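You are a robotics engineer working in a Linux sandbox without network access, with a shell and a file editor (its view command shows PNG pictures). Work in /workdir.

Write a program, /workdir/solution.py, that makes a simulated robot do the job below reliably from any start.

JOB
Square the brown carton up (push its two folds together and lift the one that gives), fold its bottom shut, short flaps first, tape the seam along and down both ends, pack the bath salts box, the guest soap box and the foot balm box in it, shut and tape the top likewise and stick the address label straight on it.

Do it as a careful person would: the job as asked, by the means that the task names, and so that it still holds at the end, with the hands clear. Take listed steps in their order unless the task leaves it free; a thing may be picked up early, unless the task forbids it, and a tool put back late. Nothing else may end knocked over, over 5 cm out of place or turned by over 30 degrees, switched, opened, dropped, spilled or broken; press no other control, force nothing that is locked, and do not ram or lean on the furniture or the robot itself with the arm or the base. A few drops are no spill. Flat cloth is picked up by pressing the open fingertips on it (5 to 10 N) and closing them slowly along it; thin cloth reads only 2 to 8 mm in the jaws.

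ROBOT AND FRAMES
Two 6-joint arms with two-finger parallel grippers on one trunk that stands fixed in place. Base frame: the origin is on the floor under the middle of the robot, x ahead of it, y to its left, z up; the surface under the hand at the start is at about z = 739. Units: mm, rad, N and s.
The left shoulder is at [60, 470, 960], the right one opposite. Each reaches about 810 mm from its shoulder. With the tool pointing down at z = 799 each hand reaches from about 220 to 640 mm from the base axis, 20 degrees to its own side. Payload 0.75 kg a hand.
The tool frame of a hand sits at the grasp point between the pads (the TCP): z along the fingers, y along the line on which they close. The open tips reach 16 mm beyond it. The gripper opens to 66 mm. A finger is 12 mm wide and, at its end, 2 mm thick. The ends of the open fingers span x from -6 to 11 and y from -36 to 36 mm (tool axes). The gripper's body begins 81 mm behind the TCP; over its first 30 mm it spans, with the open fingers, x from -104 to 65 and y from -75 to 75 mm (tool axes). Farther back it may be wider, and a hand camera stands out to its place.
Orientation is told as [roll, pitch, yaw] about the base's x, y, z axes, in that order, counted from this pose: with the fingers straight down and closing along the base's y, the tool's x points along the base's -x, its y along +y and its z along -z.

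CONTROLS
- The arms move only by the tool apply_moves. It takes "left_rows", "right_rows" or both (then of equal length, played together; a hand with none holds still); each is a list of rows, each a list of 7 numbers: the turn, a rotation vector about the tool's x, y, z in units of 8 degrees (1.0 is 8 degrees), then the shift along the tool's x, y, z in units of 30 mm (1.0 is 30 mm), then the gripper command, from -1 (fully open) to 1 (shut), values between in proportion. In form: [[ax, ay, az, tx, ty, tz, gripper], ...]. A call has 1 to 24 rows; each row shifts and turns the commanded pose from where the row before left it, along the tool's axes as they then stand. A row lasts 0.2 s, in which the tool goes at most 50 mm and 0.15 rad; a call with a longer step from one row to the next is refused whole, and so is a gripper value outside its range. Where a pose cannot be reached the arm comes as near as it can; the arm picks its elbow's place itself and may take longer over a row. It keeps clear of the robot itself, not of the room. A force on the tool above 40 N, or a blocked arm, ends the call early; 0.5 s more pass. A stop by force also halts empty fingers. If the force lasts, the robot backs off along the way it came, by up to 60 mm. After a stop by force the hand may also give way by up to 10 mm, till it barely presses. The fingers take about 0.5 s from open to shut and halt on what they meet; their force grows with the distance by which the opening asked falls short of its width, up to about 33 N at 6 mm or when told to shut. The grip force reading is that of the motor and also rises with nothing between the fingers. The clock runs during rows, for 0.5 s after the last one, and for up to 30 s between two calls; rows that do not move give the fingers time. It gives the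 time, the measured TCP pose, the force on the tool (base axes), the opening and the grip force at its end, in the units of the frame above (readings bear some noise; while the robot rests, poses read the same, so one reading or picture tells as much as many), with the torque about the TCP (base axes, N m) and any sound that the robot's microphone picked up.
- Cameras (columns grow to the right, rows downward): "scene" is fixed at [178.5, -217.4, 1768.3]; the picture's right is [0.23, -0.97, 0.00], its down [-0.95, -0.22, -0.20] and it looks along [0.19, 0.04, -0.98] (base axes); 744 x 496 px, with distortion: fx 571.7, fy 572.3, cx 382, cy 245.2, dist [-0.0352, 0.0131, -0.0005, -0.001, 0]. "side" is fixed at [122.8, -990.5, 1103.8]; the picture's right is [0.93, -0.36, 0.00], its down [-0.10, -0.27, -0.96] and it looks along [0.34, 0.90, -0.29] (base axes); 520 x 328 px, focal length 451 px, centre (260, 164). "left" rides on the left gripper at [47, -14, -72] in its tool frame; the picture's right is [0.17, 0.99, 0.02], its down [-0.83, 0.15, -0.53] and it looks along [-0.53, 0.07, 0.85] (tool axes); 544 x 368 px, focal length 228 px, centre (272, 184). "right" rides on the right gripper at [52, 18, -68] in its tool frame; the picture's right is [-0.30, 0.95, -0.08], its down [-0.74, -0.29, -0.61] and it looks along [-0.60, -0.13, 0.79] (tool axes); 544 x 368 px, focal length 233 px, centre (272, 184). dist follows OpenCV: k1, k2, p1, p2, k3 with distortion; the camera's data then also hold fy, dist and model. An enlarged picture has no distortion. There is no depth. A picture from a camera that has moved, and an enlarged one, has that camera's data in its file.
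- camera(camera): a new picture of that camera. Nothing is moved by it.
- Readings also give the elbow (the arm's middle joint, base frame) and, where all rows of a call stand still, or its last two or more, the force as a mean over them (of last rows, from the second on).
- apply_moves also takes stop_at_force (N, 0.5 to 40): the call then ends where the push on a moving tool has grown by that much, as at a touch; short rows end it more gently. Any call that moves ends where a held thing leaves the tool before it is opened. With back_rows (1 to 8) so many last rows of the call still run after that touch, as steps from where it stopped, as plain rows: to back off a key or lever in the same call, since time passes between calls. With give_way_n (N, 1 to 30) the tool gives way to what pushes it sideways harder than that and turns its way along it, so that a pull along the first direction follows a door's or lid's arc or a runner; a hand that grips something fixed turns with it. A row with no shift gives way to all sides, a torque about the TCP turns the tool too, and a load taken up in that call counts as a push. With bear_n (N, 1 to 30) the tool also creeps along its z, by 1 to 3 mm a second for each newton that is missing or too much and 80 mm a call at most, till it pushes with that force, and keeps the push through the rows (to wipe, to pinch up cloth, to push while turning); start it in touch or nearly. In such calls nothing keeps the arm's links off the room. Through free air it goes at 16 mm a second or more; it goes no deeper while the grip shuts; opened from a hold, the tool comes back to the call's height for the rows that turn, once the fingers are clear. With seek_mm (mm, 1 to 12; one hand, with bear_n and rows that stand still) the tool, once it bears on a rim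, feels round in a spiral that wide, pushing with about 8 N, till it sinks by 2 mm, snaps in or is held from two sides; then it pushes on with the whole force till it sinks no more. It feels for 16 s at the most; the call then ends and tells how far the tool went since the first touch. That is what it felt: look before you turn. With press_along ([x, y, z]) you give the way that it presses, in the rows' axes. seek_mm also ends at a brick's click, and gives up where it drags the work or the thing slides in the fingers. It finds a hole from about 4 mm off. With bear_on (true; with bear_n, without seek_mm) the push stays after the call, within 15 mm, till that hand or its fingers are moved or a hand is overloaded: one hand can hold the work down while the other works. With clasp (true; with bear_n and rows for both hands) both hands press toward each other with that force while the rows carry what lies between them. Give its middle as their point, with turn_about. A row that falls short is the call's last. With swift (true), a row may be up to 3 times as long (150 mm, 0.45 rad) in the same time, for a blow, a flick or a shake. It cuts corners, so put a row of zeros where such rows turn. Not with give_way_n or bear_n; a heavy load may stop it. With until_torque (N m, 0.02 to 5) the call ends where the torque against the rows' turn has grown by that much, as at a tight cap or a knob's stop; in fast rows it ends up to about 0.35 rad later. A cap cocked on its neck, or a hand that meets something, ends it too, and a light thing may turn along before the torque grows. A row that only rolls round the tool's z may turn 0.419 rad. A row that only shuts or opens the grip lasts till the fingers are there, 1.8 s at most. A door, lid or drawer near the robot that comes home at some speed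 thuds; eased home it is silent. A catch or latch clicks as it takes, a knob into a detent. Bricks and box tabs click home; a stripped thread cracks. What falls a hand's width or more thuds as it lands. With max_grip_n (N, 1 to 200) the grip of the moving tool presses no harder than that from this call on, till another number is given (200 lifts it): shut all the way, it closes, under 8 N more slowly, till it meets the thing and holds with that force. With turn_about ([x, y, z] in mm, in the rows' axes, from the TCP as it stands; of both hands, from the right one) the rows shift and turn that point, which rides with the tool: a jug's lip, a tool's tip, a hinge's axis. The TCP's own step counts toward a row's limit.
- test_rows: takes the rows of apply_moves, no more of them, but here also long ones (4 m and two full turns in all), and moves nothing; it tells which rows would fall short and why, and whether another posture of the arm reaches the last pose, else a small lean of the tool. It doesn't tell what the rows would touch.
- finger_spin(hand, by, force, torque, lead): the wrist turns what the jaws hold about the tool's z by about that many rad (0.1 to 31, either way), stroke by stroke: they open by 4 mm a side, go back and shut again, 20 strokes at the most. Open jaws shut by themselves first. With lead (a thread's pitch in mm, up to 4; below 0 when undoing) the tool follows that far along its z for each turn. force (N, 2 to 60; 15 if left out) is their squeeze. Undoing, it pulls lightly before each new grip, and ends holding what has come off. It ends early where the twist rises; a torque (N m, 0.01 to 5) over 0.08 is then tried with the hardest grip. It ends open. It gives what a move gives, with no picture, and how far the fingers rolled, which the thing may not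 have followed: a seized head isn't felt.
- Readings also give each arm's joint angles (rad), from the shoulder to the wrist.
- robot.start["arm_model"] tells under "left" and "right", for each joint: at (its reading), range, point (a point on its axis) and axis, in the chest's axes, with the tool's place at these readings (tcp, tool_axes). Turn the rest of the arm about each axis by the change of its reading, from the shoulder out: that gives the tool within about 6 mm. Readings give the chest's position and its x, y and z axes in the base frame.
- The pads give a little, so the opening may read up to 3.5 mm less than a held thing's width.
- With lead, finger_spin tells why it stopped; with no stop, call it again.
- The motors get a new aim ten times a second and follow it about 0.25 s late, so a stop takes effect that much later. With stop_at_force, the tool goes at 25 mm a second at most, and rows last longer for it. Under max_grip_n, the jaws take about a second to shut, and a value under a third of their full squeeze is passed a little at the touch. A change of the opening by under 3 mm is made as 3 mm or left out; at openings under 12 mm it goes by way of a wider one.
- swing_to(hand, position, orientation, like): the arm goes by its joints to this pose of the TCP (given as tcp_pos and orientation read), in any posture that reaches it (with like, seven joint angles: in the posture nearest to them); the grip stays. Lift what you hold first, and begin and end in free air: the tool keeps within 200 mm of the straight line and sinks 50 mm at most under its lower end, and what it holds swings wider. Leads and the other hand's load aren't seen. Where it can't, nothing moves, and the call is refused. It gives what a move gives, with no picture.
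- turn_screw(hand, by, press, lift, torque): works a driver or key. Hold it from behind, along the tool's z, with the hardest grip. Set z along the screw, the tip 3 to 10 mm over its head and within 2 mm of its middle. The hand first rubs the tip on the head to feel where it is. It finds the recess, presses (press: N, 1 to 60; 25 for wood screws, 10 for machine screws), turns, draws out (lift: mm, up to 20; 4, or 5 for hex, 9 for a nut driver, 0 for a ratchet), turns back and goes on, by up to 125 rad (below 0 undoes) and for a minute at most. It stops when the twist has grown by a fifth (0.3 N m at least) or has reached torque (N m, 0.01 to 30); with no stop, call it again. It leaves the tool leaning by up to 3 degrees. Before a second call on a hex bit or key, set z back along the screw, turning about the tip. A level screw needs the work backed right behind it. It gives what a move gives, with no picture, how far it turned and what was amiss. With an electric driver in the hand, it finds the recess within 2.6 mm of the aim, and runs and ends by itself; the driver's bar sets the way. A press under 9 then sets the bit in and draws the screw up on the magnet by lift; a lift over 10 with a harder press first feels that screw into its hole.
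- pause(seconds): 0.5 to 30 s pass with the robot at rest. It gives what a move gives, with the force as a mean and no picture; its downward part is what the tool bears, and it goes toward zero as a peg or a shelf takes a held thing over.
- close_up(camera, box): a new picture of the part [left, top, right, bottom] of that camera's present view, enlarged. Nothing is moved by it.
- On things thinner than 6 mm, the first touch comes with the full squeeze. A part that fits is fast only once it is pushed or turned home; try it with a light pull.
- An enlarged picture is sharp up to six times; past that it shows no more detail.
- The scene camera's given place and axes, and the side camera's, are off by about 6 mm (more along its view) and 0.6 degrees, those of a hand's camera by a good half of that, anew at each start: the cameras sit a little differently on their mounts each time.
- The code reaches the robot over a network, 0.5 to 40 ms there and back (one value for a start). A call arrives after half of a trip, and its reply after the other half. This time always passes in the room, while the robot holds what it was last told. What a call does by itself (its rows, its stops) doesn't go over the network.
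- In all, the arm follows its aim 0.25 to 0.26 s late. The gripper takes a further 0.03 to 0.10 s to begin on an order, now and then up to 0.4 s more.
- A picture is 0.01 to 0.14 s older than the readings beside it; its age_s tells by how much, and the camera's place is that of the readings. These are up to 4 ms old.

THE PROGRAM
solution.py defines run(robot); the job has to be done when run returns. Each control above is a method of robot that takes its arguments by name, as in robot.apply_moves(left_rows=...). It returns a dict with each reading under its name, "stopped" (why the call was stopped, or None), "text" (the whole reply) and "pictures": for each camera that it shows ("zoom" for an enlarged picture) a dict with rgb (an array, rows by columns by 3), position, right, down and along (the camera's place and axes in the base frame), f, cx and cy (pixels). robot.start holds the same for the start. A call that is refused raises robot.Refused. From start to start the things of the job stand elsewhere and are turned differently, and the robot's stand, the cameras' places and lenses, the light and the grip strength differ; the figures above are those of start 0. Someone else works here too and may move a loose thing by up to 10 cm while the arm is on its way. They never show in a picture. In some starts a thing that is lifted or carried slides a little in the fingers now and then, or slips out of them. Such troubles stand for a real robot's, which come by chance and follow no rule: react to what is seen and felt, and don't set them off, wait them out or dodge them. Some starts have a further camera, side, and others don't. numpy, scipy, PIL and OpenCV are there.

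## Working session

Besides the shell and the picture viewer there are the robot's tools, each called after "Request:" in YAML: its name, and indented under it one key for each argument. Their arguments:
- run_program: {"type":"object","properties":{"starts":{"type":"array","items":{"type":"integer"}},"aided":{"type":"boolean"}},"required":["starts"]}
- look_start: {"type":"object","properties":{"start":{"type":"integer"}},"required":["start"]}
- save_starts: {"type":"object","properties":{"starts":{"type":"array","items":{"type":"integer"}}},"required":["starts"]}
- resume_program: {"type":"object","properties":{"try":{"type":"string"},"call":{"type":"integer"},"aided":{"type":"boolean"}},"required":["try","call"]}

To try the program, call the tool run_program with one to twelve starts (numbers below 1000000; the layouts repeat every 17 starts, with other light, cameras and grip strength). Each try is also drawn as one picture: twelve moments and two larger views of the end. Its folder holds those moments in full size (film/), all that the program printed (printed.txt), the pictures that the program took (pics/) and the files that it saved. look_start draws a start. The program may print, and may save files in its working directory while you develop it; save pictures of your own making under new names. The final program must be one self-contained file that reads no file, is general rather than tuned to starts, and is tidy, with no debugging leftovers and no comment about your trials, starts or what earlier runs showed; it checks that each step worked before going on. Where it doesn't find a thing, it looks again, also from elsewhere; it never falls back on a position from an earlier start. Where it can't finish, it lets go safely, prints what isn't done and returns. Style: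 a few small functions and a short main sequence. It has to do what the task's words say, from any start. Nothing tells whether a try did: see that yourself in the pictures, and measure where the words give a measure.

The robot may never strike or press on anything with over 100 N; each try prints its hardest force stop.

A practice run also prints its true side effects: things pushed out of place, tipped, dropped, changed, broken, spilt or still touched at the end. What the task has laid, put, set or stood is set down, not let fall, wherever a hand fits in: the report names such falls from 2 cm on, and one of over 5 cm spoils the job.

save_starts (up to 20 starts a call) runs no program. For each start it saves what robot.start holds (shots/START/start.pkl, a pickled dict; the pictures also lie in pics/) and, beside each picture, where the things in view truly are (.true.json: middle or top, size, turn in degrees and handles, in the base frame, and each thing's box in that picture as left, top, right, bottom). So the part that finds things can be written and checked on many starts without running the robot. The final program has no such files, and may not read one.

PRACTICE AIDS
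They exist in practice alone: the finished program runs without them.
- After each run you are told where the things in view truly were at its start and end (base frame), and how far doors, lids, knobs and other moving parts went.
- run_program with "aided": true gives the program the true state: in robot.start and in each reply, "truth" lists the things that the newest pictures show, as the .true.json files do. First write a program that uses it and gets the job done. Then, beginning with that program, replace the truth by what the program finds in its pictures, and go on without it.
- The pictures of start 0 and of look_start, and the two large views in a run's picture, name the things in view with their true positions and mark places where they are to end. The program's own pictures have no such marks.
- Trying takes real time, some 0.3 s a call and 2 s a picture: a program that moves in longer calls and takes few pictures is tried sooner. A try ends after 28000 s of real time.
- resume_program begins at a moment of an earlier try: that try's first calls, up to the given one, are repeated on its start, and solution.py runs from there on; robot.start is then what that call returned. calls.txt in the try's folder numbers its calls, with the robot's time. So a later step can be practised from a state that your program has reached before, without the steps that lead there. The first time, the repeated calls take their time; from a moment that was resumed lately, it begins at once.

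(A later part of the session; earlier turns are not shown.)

```bash
cd /workdir && wc -l src/*.py dev.py dry.py && cat solution.py && cat src/a1_geom.py src/a2_solids.py
```

```text
  179 src/a1_geom.py
   49 src/a2_solids.py
  195 src/b_arms.py
  179 src/c1_sight.py
   39 src/c2_carton.py
  140 src/c3_find.py
   67 src/d_calibrate.py
   98 src/e_cell.py
   96 src/f_boxes.py
  219 src/g_square.py
  177 src/h_flaps.py
  154 src/i_tape.py
   37 src/j_flip.py
   24 src/m_main.py
  114 dev.py
   73 dry.py
 1840 total
import sys; sys.path.insert(0,'/workdir')
from dev import *
def body(b):
    b.quiet=1
    if b.n==0: survey(b)
    b.workplace=find_workplace(b); b.say('== workplace',b.workplace)
    square_up(b); b.park('right'); see_standing(b); b.say('== standing')
    fold_flaps(b); b.park('right'); b.say('== folded')
    tape_seam(b); b.park('right'); b.say('== taped')
    turn_over(b,b.workplace); b.park(); see_standing(b); b.say('== turned')
run=harness(body)
import collections
import contextlib
import itertools
import re

import cv2
import numpy as np
from scipy import ndimage, optimize
from scipy.spatial.transform import Rotation

X, Y, Z = np.eye(3)
HANDS = ("left", "right")


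class Failed(Exception):
    """A step of the job could not be done."""


# ---------------------------------------------------------------- geometry (mm, degrees)

def turn(axis, degrees):
    return Rotation.from_rotvec(np.radians(degrees) * np.asarray(axis, float)).as_matrix()


def rotvec(R):
    return np.degrees(Rotation.from_matrix(R).as_rotvec())


def norm(v):
    return float(np.linalg.norm(v))


def unit(v):
    return np.asarray(v, float) / norm(v)


def sin(degrees):
    return np.sin(np.radians(degrees))


def cos(degrees):
    return np.cos(np.radians(degrees))


def heading(degrees):
    return np.array([cos(degrees), sin(degrees), 0.0])


def bearing(v):
    return float(np.degrees(np.arctan2(v[1], v[0])))


def wrap(degrees, period=360):
    return (degrees + period / 2) % period - period / 2


def leaning(toward, tilt, roll=0):
    """Tool axes with the fingers tilted from straight down toward a level direction."""
    z = sin(tilt) * toward - cos(tilt) * Z
    x = -cos(tilt) * toward - sin(tilt) * Z
    return np.column_stack([x, np.cross(z, x), z]) @ turn(Z, roll)


def tips_at(point, R):
    """The tool pose that puts the fingertips on a point."""
    return np.asarray(point, float) - R @ TIP, R


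def shifted(pose, by):
    return pose[0] + by, pose[1]


def between(a, b, t):
    return a[0] + t * (b[0] - a[0]), a[1] @ turn(rotvec(a[1].T @ b[1]), t)


# ---------------------------------------------------------------- the arms' kinematics

TIP = np.array([2.5, 0, 16])
SHOULDER = {"left": np.array([60.0, 470, 960]), "right": np.array([60.0, -470, 960])}
LIMITS = np.array([[-175, 175], [-104, 70], [2, 178], [-175, 175], [-105, 126], [-175, 175]])


def about_y(a):
    return np.array([[cos(a), 0, sin(a)], [0, 1, 0], [-sin(a), 0, cos(a)]])


def about_z(a):
    return np.array([[cos(a), -sin(a), 0], [sin(a), cos(a), 0], [0, 0, 1]])


def outward(hand, point):
    """The level direction from a shoulder to a point."""
    return heading(bearing(point - SHOULDER[hand]))


def forward(hand, q):
    upper = about_z(q[0]) @ about_y(q[1])
    lower = upper @ about_y(q[2])
    R = lower @ about_z(q[3]) @ about_y(q[4]) @ about_z(q[5])
    return SHOULDER[hand] + upper @ [60, 0, 300] + 300 * lower[:, 2] + 200 * R[:, 2], R


def postures(hand, pose):
    """Both sets of joint angles that give a tool pose; none where it is too far."""
    d = pose[0] - 200 * pose[1][:, 2] - SHOULDER[hand]
    upper, crook = np.hypot(60, 300), bearing([300, 60])
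    if norm(d) > 598:
        return []
    bend = np.degrees(np.arccos(max(-1, (d @ d - upper ** 2 - 300 ** 2) / (600 * upper))))
    lift = bearing([d[2], norm(d[:2])]) - bearing([upper + 300 * cos(bend), 300 * sin(bend)]) - crook
    M = (about_z(bearing(d)) @ about_y(lift + bend + crook)).T @ pose[1]
    nod = np.degrees(np.arccos(np.clip(M[2, 2], -1, 1)))
    return [np.array([bearing(d), lift, bend + crook, bearing(s * M[:2, 2]), s * nod,
                      bearing([-s * M[2, 0], s * M[2, 1]])]) for s in (1, -1)]


def stretch(hand, pose):
    """How far the wrist is from the shoulder."""
    return norm(pose[0] - 200 * pose[1][:, 2] - SHOULDER[hand])


def eased(hand, pose, length=580):
    """A pose, leaned about its fingertips as far as the arm's length asks for."""
    for tilt in range(0, 70, 2):
        leaned = tips_at(pose[0] + pose[1] @ TIP, turn(np.cross(outward(hand, pose[0]), Z), tilt) @ pose[1])
        if stretch(hand, leaned) < length:
            break
    return leaned


def nearest(hand, pose, q):
    """The joint angles for a pose that lie nearest to q; None where it is too far."""
    return min((q + wrap(o - q) for o in postures(hand, pose)), key=lambda o: norm(o - q), default=None)


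def nudged(hand, pose, q, by):
    """Where a pose that rides on the hand gets to when the joints turn on from q."""
    (p0, R0), (p1, R1) = forward(hand, q), forward(hand, q + by)
    return p1 + R1 @ R0.T @ (pose[0] - p0), R1 @ R0.T @ pose[1]


def leeway(q):
    """Degrees left to the nearest joint limit, or to a wrist too straight to steer."""
    return float(min(*(q - LIMITS[:, 0]), *(LIMITS[:, 1] - q), abs(q[4]) - 12))


def follow(hand, q, path):
    """The joint angles at the end of a path begun at q, and the least leeway on it."""
    least, a = leeway(q), forward(hand, q)
    for b in path:
        n = int(max(norm(b[0] - a[0]) / 20, norm(rotvec(a[1].T @ b[1])) / 6)) + 1
        for k in range(1, n + 1):
            q = nearest(hand, between(a, b, k / n), q)
            if q is None:
                return q, -180
            least = min(least, leeway(q))
        a = b
    return q, least


def best_posture(hand, path):
    """The posture in which to begin a path, and the leeway that it keeps."""
    rated = [(q, follow(hand, q, path[1:])[1]) for q in postures(hand, path[0])]
    return max(rated, key=lambda r: min(r[1], 25) - abs(r[0][3]) / 30, default=(None, -180))


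def place_with_wrist(hand, q, point):
    """Joint angles that bring the tool to a point with the wrist joints as in q."""
    q = q.copy()
    for _ in range(8):
        p = forward(hand, q)[0]
        if norm(point - p) < 0.1:
            break
        J = np.column_stack([forward(hand, q + e)[0] - p for e in 0.1 * np.eye(6)[:3]]) * 10
        q[:3] += np.clip(np.linalg.solve(J.T @ J + 0.01 * np.eye(3), J.T @ (point - p)), -10, 10)
        q[2] = np.clip(q[2], 30, 170)
    return q


# ---------------------------------------------------------------- solids, as lists of blocks

def block(origin, R, low, high):
    low, high = np.asarray(low, float), np.asarray(high, float)
    return origin + R @ (low + high) / 2, R, np.abs(high - low) / 2


def finger_blocks(pose, width):
    slices = (4, 16, 8, 5), (-14, 4, 14, 11), (-34, -14, 21, 18), (-75, -34, 29, 22)
    return [block(*pose, [-x, s * width / 2, low], [x, s * (width / 2 + y), high])
            for low, high, x, y in slices for s in (1, -1)]


def body_blocks(hand, pose):
    """The gripper's body with its cameras, the wrist and the forearm."""
    parts = (([-30, -75, -100], [30, 75, -77]), ([-112, -26, -138], [15, 26, -95]),
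             ([15, -28, -105], [65, 28, -66]), ([-36, -36, -225], [36, 36, -125]))
    blocks = [block(*pose, *part) for part in parts]
    for q in postures(hand, pose)[:1]:
        blocks.append(block(pose[0] - 200 * pose[1][:, 2], about_z(q[0]) @ about_y(q[1] + q[2]),
                            [-30, -30, -300], [30, 30, 20]))
    return blocks


def gaps(some, others):
    """How far each block is at least from each of the others; below 0 they overlap."""
    ca, Ra, ha = (np.array(v)[:, None] for v in zip(*some))
    cb, Rb, hb = (np.array(v)[None] for v in zip(*others))
    A, B = np.broadcast_arrays(Ra.swapaxes(-1, -2), Rb.swapaxes(-1, -2))
    across = np.cross(A[:, :, :, None], B[:, :, None]).reshape(*A.shape[:2], 9, 3) + 1e-9
    axes = np.concatenate([A, B, across / np.linalg.norm(across, axis=-1, keepdims=True)], axis=2)
    spans = sum((np.abs(axes @ R) * h[:, :, None]).sum(-1) for R, h in ((Ra, ha), (Rb, hb)))
    return (np.abs((axes * (ca - cb)[:, :, None]).sum(-1)) - spans).max(-1)


def hand_blocks(hand, pose, width=66):
    return finger_blocks(pose, width) + body_blocks(hand, pose)


def gap(some, others):
    return float(gaps(some, others).min()) if some and others else np.inf


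def corners(blocks):
    return np.array([c + R @ (h * s) for c, R, h in blocks for s in itertools.product((1, -1), repeat=3)])


TRUNK = [block(np.zeros(3), np.eye(3), [-200, -600, 600], [172, 600, 842])]
```

```bash
cd /workdir && cat src/b_arms.py src/c1_sight.py
```

```text
# ---------------------------------------------------------------- moving

DOWN = np.diag([-1.0, 1, -1])
STIFFNESS = np.array([43, 265, 227, 10.4, 37, 10.4])


class Arms:
    """Moves the two hands and keeps the books on what they were last told."""

    def __init__(self, robot):
        self.robot, self.now, self.sounds = robot, robot.start, []
        self.grip, self.push = {h: -1.0 for h in HANDS}, {h: 0 * Z for h in HANDS}
        self.offsets = {h: np.zeros(6) for h in HANDS}
        self.aim, self.sent, self.rising, self.unsure = {}, {}, {}, set()
        self.take_stock(*HANDS)

    def call(self, control, **arguments):
        reply = getattr(self.robot, control)(**arguments)
        if "left_tcp_pos" in reply:
            self.now = reply
        self.sounds += re.findall(r"rip|snap|thud", " ".join(re.findall(r"heard.*", reply["text"])))
        return reply

    def take_stock(self, *hands):
        for hand in hands:
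            self.aim[hand], self.rising[hand] = self.pose(hand), 0
            self.sent[hand] = self.as_read(hand, [self.aim[hand]])[0]
        self.unsure.update(hands)

    def reading(self, hand):
        R = Rotation.from_euler("xyz", self.now[hand + "_orientation"]).as_matrix()
        return np.array(self.now[hand + "_tcp_pos"]), R @ DOWN

    def joints(self, hand):
        q = np.degrees(self.now[hand + "_joint angles"])[[0, 1, 3, 4, 5, 6]]
        return q * ([-1, 1, 1, -1, 1, -1] if hand == "left" else 1) + self.offsets[hand]

    def pose(self, hand):
        return nudged(hand, self.reading(hand), self.joints(hand) - self.offsets[hand], self.offsets[hand])

    def tips(self, hand):
        p, R = self.pose(hand)
        return p + R @ TIP

    def width(self, hand):
        return self.now[hand + "_grip_width"]

    def as_read(self, hand, way):
        """What the arm has to be told in order to go truly through these poses."""
        joints, told = [self.joints(hand)], []
        for pose in [self.aim[hand]] + way:
            joints.append(joints[-1] if (q := nearest(hand, pose, joints[-1])) is None else q)
        for pose, before, q in zip(way, joints[1:], joints[2:]):
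            self.rising[hand] = np.clip(self.rising[hand] + (before - q) / 0.15, 0, 1)
            lead = friction_lead(hand, q, self.rising[hand], self.push[hand][2]) + force_lead(hand, q, self.push[hand])
            told.append(nudged(hand, pose, q, lead - self.offsets[hand]))
        return told

    def play(self, ways, **options):
        """Send lists of poses, a row for each. Tells whether all of them were run."""
        count = max(map(len, ways.values()))
        told = {h: [self.sent[h]] + self.as_read(h, w + w[-1:] * (count - len(w))) for h, w in ways.items()}
        parts = [max(row_count(w[i], w[i + 1], 49, 8.5) for w in told.values()) for i in range(count)]
        told = {h: w[:1] + [between(a, b, (k + 1) / n) for a, b, n in zip(w, w[1:], parts) for k in range(n)]
                for h, w in told.items()}
        for i in range(0, sum(parts), 24):
            rows = {h + "_rows": [np.r_[rotvec(a[1].T @ b[1]) / 8, a[1].T @ (b[0] - a[0]) / 30, self.grip[h]].tolist()
                                  for a, b in zip(w[i:i + 24], w[i + 1:])] for h, w in told.items()}
            reply = self.call("apply_moves", **rows, **options)
            short = re.search(r"(left|right) hand out of reach.*?row (\d+)", reply["text"])
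            self.sent.update({h: w[i + int(short[2]) if short else min(i + 24, sum(parts))] for h, w in told.items()})
            if reply["stopped"] or short:
                self.aim.update({h: self.pose(h) for h in ways})
                self.take_stock(*(HANDS if reply["stopped"] else [short[1]]))
                return False
        self.aim.update({h: w[-1] for h, w in ways.items()})
        if "bear_n" in options:
            self.take_stock(*ways)
        return True

    def move(self, left=None, right=None, speed=150, rest=0, **options):
        """Take one hand or both in straight lines through a pose or a list of poses."""
        paths = as_paths(left, right)
        ways = {h: [self.aim[h]] for h in paths}
        for i in range(max(map(len, paths.values()))):
            legs = {h: (ways[h][-1], p[min(i, len(p) - 1)]) for h, p in paths.items()}
            n = max(row_count(a, b, speed / 5, min(8, speed / 15)) for a, b in legs.values())
            for h, (a, b) in legs.items():
                ways[h] += [between(a, b, k / n) for k in range(1, n + 1)]
        return self.play({h: w[1:] + w[-1:] * rest for h, w in ways.items()}, **options)

    def shift(self, left=None, right=None, **options):
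        return self.move(**{h: shifted(self.aim[h], by) for h, by in zip(HANDS, (left, right))
                            if by is not None}, **options)

    def settle(self, left=None, right=None, within=2.0, pressing=np.zeros(3), tries=4, **options):
        """Aim past what the soft joints leave undone till the hands are as wanted, but for the way they press."""
        goals = {h: p[0] for h, p in as_paths(left, right).items()}
        for _ in range(tries):
            lags = {h: (np.eye(3) - np.outer(pressing, pressing)) @ (p - self.pose(h)[0]) for h, (p, _) in goals.items()}
            fixes = {h: (self.aim[h][0] + lag * min(1, 25 / norm(lag)), goals[h][1] @ self.pose(h)[1].T @ self.aim[h][1])
                     for h, lag in lags.items() if norm(lag) > within}
            if not fixes or not self.move(**fixes, **options):
                break

    def arrive(self, left=None, right=None, within=2.0, **options):
        """Move, and settle on the last poses."""
        if not self.move(left, right, **options):
            raise Failed("an arm was stopped on its way")
        self.settle(**{h: path[-1] for h, path in as_paths(left, right).items()}, within=within)

    def leading(self, hand, pose):
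        """A pose plus the lead by which the aim now runs ahead of the hand."""
        p, R = self.pose(hand)
        return pose[0] + self.aim[hand][0] - p, self.aim[hand][1] @ R.T @ pose[1]

    def track(self, left=None, right=None, speed=100):
        """Follow paths under load, pose by pose, making up for what the joints give."""
        paths = as_paths(left, right)
        return all(self.move(**{h: self.leading(h, pose) for h, pose in zip(paths, poses)}, speed=speed)
                   for poses in zip(*paths.values()))

    def bear(self, hand, force):
        """Press straight down, till the hand is moved again."""
        self.play({hand: [self.aim[hand]] * 10}, bear_n=force, bear_on=True, press_along=(-self.reading(hand)[1][2]).tolist())

    def jaws(self, rest=3, force=200, **widths):
        self.grip.update({h: 1 - w / 33 for h, w in widths.items()})
        return self.play({h: [self.aim[h]] * (1 + rest) for h in widths}, max_grip_n=force)

    def reach(self, left=None, right=None, height=1060, **widths):
        """Go through free air to where paths begin, in postures that suit the whole paths."""
        self.grip.update({h[:-6]: 1 - w / 33 for h, w in widths.items()})
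        goals = {h: best_posture(h, path) for h, path in as_paths(left, right).items()}
        if min(room for _, room in goals.values()) < 0:
            raise Failed("a place is out of reach")
        if not any(self.play({h: swing(h, self.joints(h), q, height, 0.5 if self.push[h].any() else 1) + [forward(h, q)] * 2
                               for h, (q, _) in goals.items()}) for _ in range(3)):
            raise Failed("an arm was stopped on its way")
        for hand in self.unsure & set(goals):
            p, R = self.sent[hand]
            with contextlib.suppress(self.robot.Refused):
                self.call("swing_to", hand=hand, position=p.tolist(), like=list(self.now[hand + "_joint angles"]),
                          orientation=Rotation.from_matrix(R @ DOWN).as_euler("xyz").tolist())
                self.unsure.remove(hand)


def friction_lead(hand, q, rising, load):
    """Degrees by which the joints' aims have to run ahead, by what they bear and the way that each last turned."""
    elbow = 60 * cos(q[1]) + 300 * sin(q[1])
    levers = elbow + 300 * sin(q[1] + q[2]) + (forward(hand, q)[0] - SHOULDER[hand]) @ heading(q[0]) / 2
    strain = np.array([1, (levers + elbow) / 1000, (levers - 1.5 * elbow) / 450, 1, 1, 1])
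    return (strain * ([0.12, -0.35, 0.05, 0.1, 0.12, 0.1] - rising * [0.24, 1.65, 0.7, 0.2, 0.4, 0.2])
            - load * rising * [0, 0.1, 0, 0, 0, 0])


def force_lead(hand, q, force):
    """Degrees by which the soft joints' aims have to run ahead for the hand to exert a force."""
    levers = np.array([forward(hand, q + e)[0] - forward(hand, q - e)[0] for e in np.eye(6) / 2]) if force.any() else np.zeros((6, 3))
    return np.degrees(np.degrees(levers) @ force / 1000 / STIFFNESS)


def swing(hand, q, goal, height, pace):
    """Poses that lead up, across and down from one posture to another, turning the wrist while high."""
    way, ends = [q], [forward(hand, q)[0], forward(hand, goal)[0]]
    high = [SHOULDER[hand] + outward(hand, p) * np.clip(norm((p - SHOULDER[hand])[:2]), 330, 500)
            + Z * (max(height, p[2]) - SHOULDER[hand][2]) for p in ends]
    for point, wrist in (high[0], q[3:]), (high[1], goal[3:]), (ends[1], goal[3:]):
        p, w = forward(hand, q)[0], q[3:].copy()
        steps = np.linspace(0, 1, int(max(norm(point - p) / 10, np.abs(wrist - w).sum() / 3)) + 2)[1:]
        steerable = np.cumsum((np.abs(w[1] + steps * (wrist[1] - w[1])) > 20) + 0.001)
        for t, twist in zip(steps, steerable / steerable[-1]):
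            q = place_with_wrist(hand, np.r_[q[:3], w + [twist, t, t] * (wrist - w)], p + t * (point - p))
            way.append(q)
    return thinned(hand, way + [goal], pace)


def as_paths(left, right):
    return {h: [p] if isinstance(p, tuple) else list(p) for h, p in zip(HANDS, (left, right)) if p is not None}


def thinned(hand, way, pace):
    """As few poses of a fine joint path as a row's limits allow."""
    kept = way[:1]
    for q, ahead in zip(way, way[1:]):
        if row_count(forward(hand, kept[-1]), forward(hand, ahead), 46 * pace, 8 * pace) > 1 or np.abs(ahead - kept[-1]).max() > 14 * pace:
            kept.append(q)
    return [forward(hand, q) for q in kept[1:] + way[-1:]]


def row_count(a, b, step, angle):
    return int(max(norm(b[0] - a[0]) / step, norm(rotvec(a[1].T @ b[1])) / angle)) + 1



# ---------------------------------------------------------------- pictures

TABLE = 738


class View:
    """A picture with its pinhole camera, its colours balanced on the green of the table."""

    def __init__(self, picture, gain=None):
        rgb, self.f = picture["rgb"], picture["f"]
        self.centre = np.array([picture["cx"], picture["cy"]]) - 0.5
        axes = np.column_stack([picture[k] for k in ("right", "down", "along")])
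        self.pose = np.array(picture["position"], float), Rotation.from_matrix(axes).as_matrix()
        if "dist" in picture:
            K = np.array([[self.f, 0, self.centre[0]], [0, self.f, self.centre[1]], [0, 0, 1]])
            rgb = cv2.undistort(rgb, K * [1, picture["fy"] / self.f, 1], np.array(picture["dist"]), None, K)
        rgb = cv2.GaussianBlur(rgb.astype(np.float32), (0, 0), 0.8) / 255
        self.gain = self.balance(rgb) if gain is None else gain
        self.rgb = (rgb * self.gain).astype(np.float32)
        self.hue, self.vivid, self.bright = cv2.split(cv2.cvtColor(self.rgb, cv2.COLOR_RGB2HSV))

    def pixels(self, points, pose=None):
        eye, axes = pose or self.pose
        d = (points - eye) @ axes
        return self.centre + self.f * d[..., :2] / np.maximum(d[..., 2:], 1)

    def points(self, pixels, height):
        """Where the rays through pixels meet a level plane."""
        d = (np.asarray(pixels) - self.centre) / self.f @ self.pose[1].T[:2] + self.pose[1][:, 2]
        return self.pose[0] + d * (height - self.pose[0][2]) / d[..., 2:]

    def mask(self, colour):
        hue, spread, least, most, bright = colour
        return ((np.abs(wrap(self.hue - hue)) <= spread) & (self.vivid >= least) & (self.vivid <= most)
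                & (self.bright > bright))

    def balance(self, rgb):
        """The gains that give the table, the greenest large area before the robot, its usual colour."""
        ground = self.points(np.indices(rgb.shape[1::-1]).T, TABLE)
        rgb = rgb[(np.abs(ground[..., :2] - [480, -70]) < [160, 500]).all(-1)]
        rgb = rgb[rgb[:, 1] > 0.45 * np.percentile(rgb[:, 1], 85)]
        redness = rgb[:, 0] / rgb[:, 1]
        return np.array([0.41, 0.5, 0.46]) / np.median(rgb[np.abs(redness - np.percentile(redness, 12)) < 0.07], axis=0)


def sample(image, pixels):
    uv = np.asarray(pixels, np.float32)
    values = cv2.remap(np.asarray(image, np.float32), uv.reshape(len(uv), -1, 2), None, cv2.INTER_LINEAR)
    return values.reshape(uv.shape[:-1] + image.shape[2:])


def depths(blocks, eye, points):
    """How far beyond each point its ray from the eye first meets a block."""
    if not blocks:
        return np.full(len(points), np.inf)
    c, R, h = (np.array(v) for v in zip(*blocks))
    start, way = np.einsum("bi,bij->bj", eye - c, R), np.einsum("pi,bij->pbj", points - eye, R) + 1e-9
    near, far = ((s * np.sign(way) * h - start) / way for s in (-1, 1))
    t = np.where((near.max(-1) < far.min(-1)) & (near.max(-1) > 0), near.max(-1), np.inf).min(-1)
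    return (t - 1) * np.linalg.norm(points - eye, axis=1)


def rims(blocks, eye, step):
    """Points along the blocks' outlines: the block's number, then place, tangent and outward way in its axes."""
    rows = []
    for b, (c, R, h) in enumerate(blocks):
        e = R.T @ (eye - c)
        for i, j, k in (0, 1, 2), (1, 2, 0), (2, 0, 1):
            n = int(2 * h[i] / step)
            for sj, sk in (1, 1), (1, -1), (-1, 1), (-1, -1):
                if (sj * e[j] > h[j]) != (sk * e[k] > h[k]):
                    along, out = np.eye(3)[i], sj * np.eye(3)[j] + sk * np.eye(3)[k]
                    rows += [np.r_[b, h * (out + along * ((2 * m + 1) / n - 1)), along, out] for m in range(n)]
    return np.array(rows)


def placed(blocks, number, local):
    c, R = (np.array(v)[number] for v in list(zip(*blocks))[:2])
    return c + np.einsum("pij,pj->pi", R, local)


def edges(view, pose, blocks, inside, reach, inner, step):
    """Seek a thing's edges across its expected outline, up to reach mm off it."""
    rim, eye = rims(blocks, pose[0], step), pose[0]
    number, local = rim[:, 0].astype(int), rim[:, 1:4]
    points = placed(blocks, number, local)
    out = np.cross(placed(blocks, number, local + rim[:, 4:7]) - points, points - eye)
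    out *= (np.sign((out * (placed(blocks, number, local + rim[:, 7:]) - points)).sum(1)) / np.linalg.norm(out, axis=1))[:, None]
    behind = np.minimum(*(depths(blocks, eye, points + d * out) for d in (2, 7)))
    at = view.pixels(points, pose)
    keep = ((behind > (12 if inner else 1e6)) & (depths(view.hiding, eye, points) > 0)
            & (at > 3).all(1) & (at < np.array(view.hue.shape[::-1]) - 4).all(1) & ((points - eye) @ pose[1][:, 2] > 30))
    if keep.sum() < 3:
        return None
    at, across, free = at[keep], view.pixels((points + out)[keep], pose) - at[keep], np.isinf(behind[keep])
    scale = np.linalg.norm(across, axis=1)
    across /= scale[:, None]
    half = int(reach * np.median(scale)) + 7
    line = at[:, None] + np.arange(-half, half + 1)[:, None] * across[:, None]
    tone = sum(np.log(sample(view.rgb, line + d * across[:, None, ::-1] * [1, -1]) + 0.05) for d in (-1.5, 0, 1.5)) / 3
    own, lit = sample(inside, line), sample(view.bright, line) > 0.02
    change = np.linalg.norm(np.exp(tone[:, 2:]) - np.exp(tone[:, :-2]), axis=2)
    before, here, after = change[:, 2:-4], change[:, 3:-3], change[:, 4:-2]
    good = ((here > before) & (here >= after) & (here > 0.015) & (own[:, :-8] + own[:, 1:-7] > 0.9) & lit[:, 8:]
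            & ((own[:, 8:] + own[:, 7:-1] < 1.1) | ~free[:, None]))
    offset = np.arange(4 - half, half - 3) + 0.5 * (before - after) / np.minimum(before - 2 * here + after, -1e-9)
    best = np.argsort(-here * good, axis=1)[:, :3]
    found = np.take_along_axis(np.where(good, offset, 1e3), best, axis=1) + (at * across).sum(1)[:, None]
    return number[keep], local[keep], across / scale[:, None], found / scale[:, None]


def misses(view, pose, blocks, match):
    """How many mm each point of an outline lies off the nearest edge that was seen for it."""
    number, local, across, found = match
    off = (view.pixels(placed(blocks, number, local), pose) * across).sum(1)[:, None] - found
    return np.take_along_axis(off, np.abs(off).argmin(1)[:, None], axis=1)[:, 0]


def softened(miss, scale):
    """A miss that counts ever less, the less likely it is to be the right edge."""
    return miss / np.hypot(miss, scale)


def fit(scenery, guess, doubt, reaches, inner=False, step=6, also=lambda x: []):
    """Adjust a model's numbers till its outline lies on the edges seen.

    scenery(numbers) lists (view, camera pose, blocks, mask of the thing's colour). Gives the numbers
    and, for each view, the share of the outline that was found."""
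    x = guess = np.array(guess, float)
    for reach in reaches:
        matches = [edges(*sight, reach, inner, step) for sight in scenery(x)]

        def errors(y):
            return [np.zeros(0) if m is None else misses(*sight[:3], m) for sight, m in zip(scenery(y), matches)]

        def costs(y):
            return np.r_[softened(np.concatenate(errors(y)), reach / 2), (y - guess) / doubt, also(y)]

        x = optimize.least_squares(costs, x, x_scale=doubt, ftol=1e-5, max_nfev=30).x
    return x, np.array([(np.abs(e) < 2).sum() / max(len(e), 20) for e in errors(x)])


class Eyes:
    """Takes pictures and knows how far the cameras sit off their given places."""

    def __init__(self, arms):
        self.arms, self.whole = arms, None
        self.gain, self.mount = {}, {camera: np.zeros(6) for camera in HANDS + ("scene",)}

    def look(self, camera="scene", points=None):
        """A picture; from the scene camera, the part of it that holds the points."""
        arms = self.arms
        if points is None:
            picture = arms.call("camera", camera=camera)["pictures"][camera]
        else:
            at, size = self.whole.pixels(points), np.array(self.whole.hue.shape[::-1])
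            low = np.clip(at.min(0), 0, size - 60)
            box = np.r_[low, np.clip(at.max(0), low + 60, size)]
            picture = arms.call("close_up", camera=camera, box=[int(v) for v in box])["pictures"]["zoom"]
        view = View(picture, self.gain.get(camera))
        view.camera, view.given, self.gain[camera] = camera, view.pose, view.gain
        if camera in HANDS:
            view.joints, view.tool = arms.joints(camera) - arms.offsets[camera], arms.reading(camera)
        view.hiding = [b for h in HANDS for b in hand_blocks(h, arms.pose(h), arms.width(h))[:8 if h == camera else None]]
        view.pose = corrected(view, self.mount[camera], arms.offsets.get(camera))
        if camera == "scene" and points is None:
            self.whole = view
        return view

    def around(self, point, radius):
        return self.look("scene", point + radius * np.array([heading(a) for a in range(0, 360, 30)]))


def corrected(view, mount, offsets):
    eye, axes = view.given
    pose = eye + axes @ mount[:3], axes @ turn(mount[3:], 1)
    return nudged(view.camera, pose, view.joints, offsets) if view.camera in HANDS else pose
```

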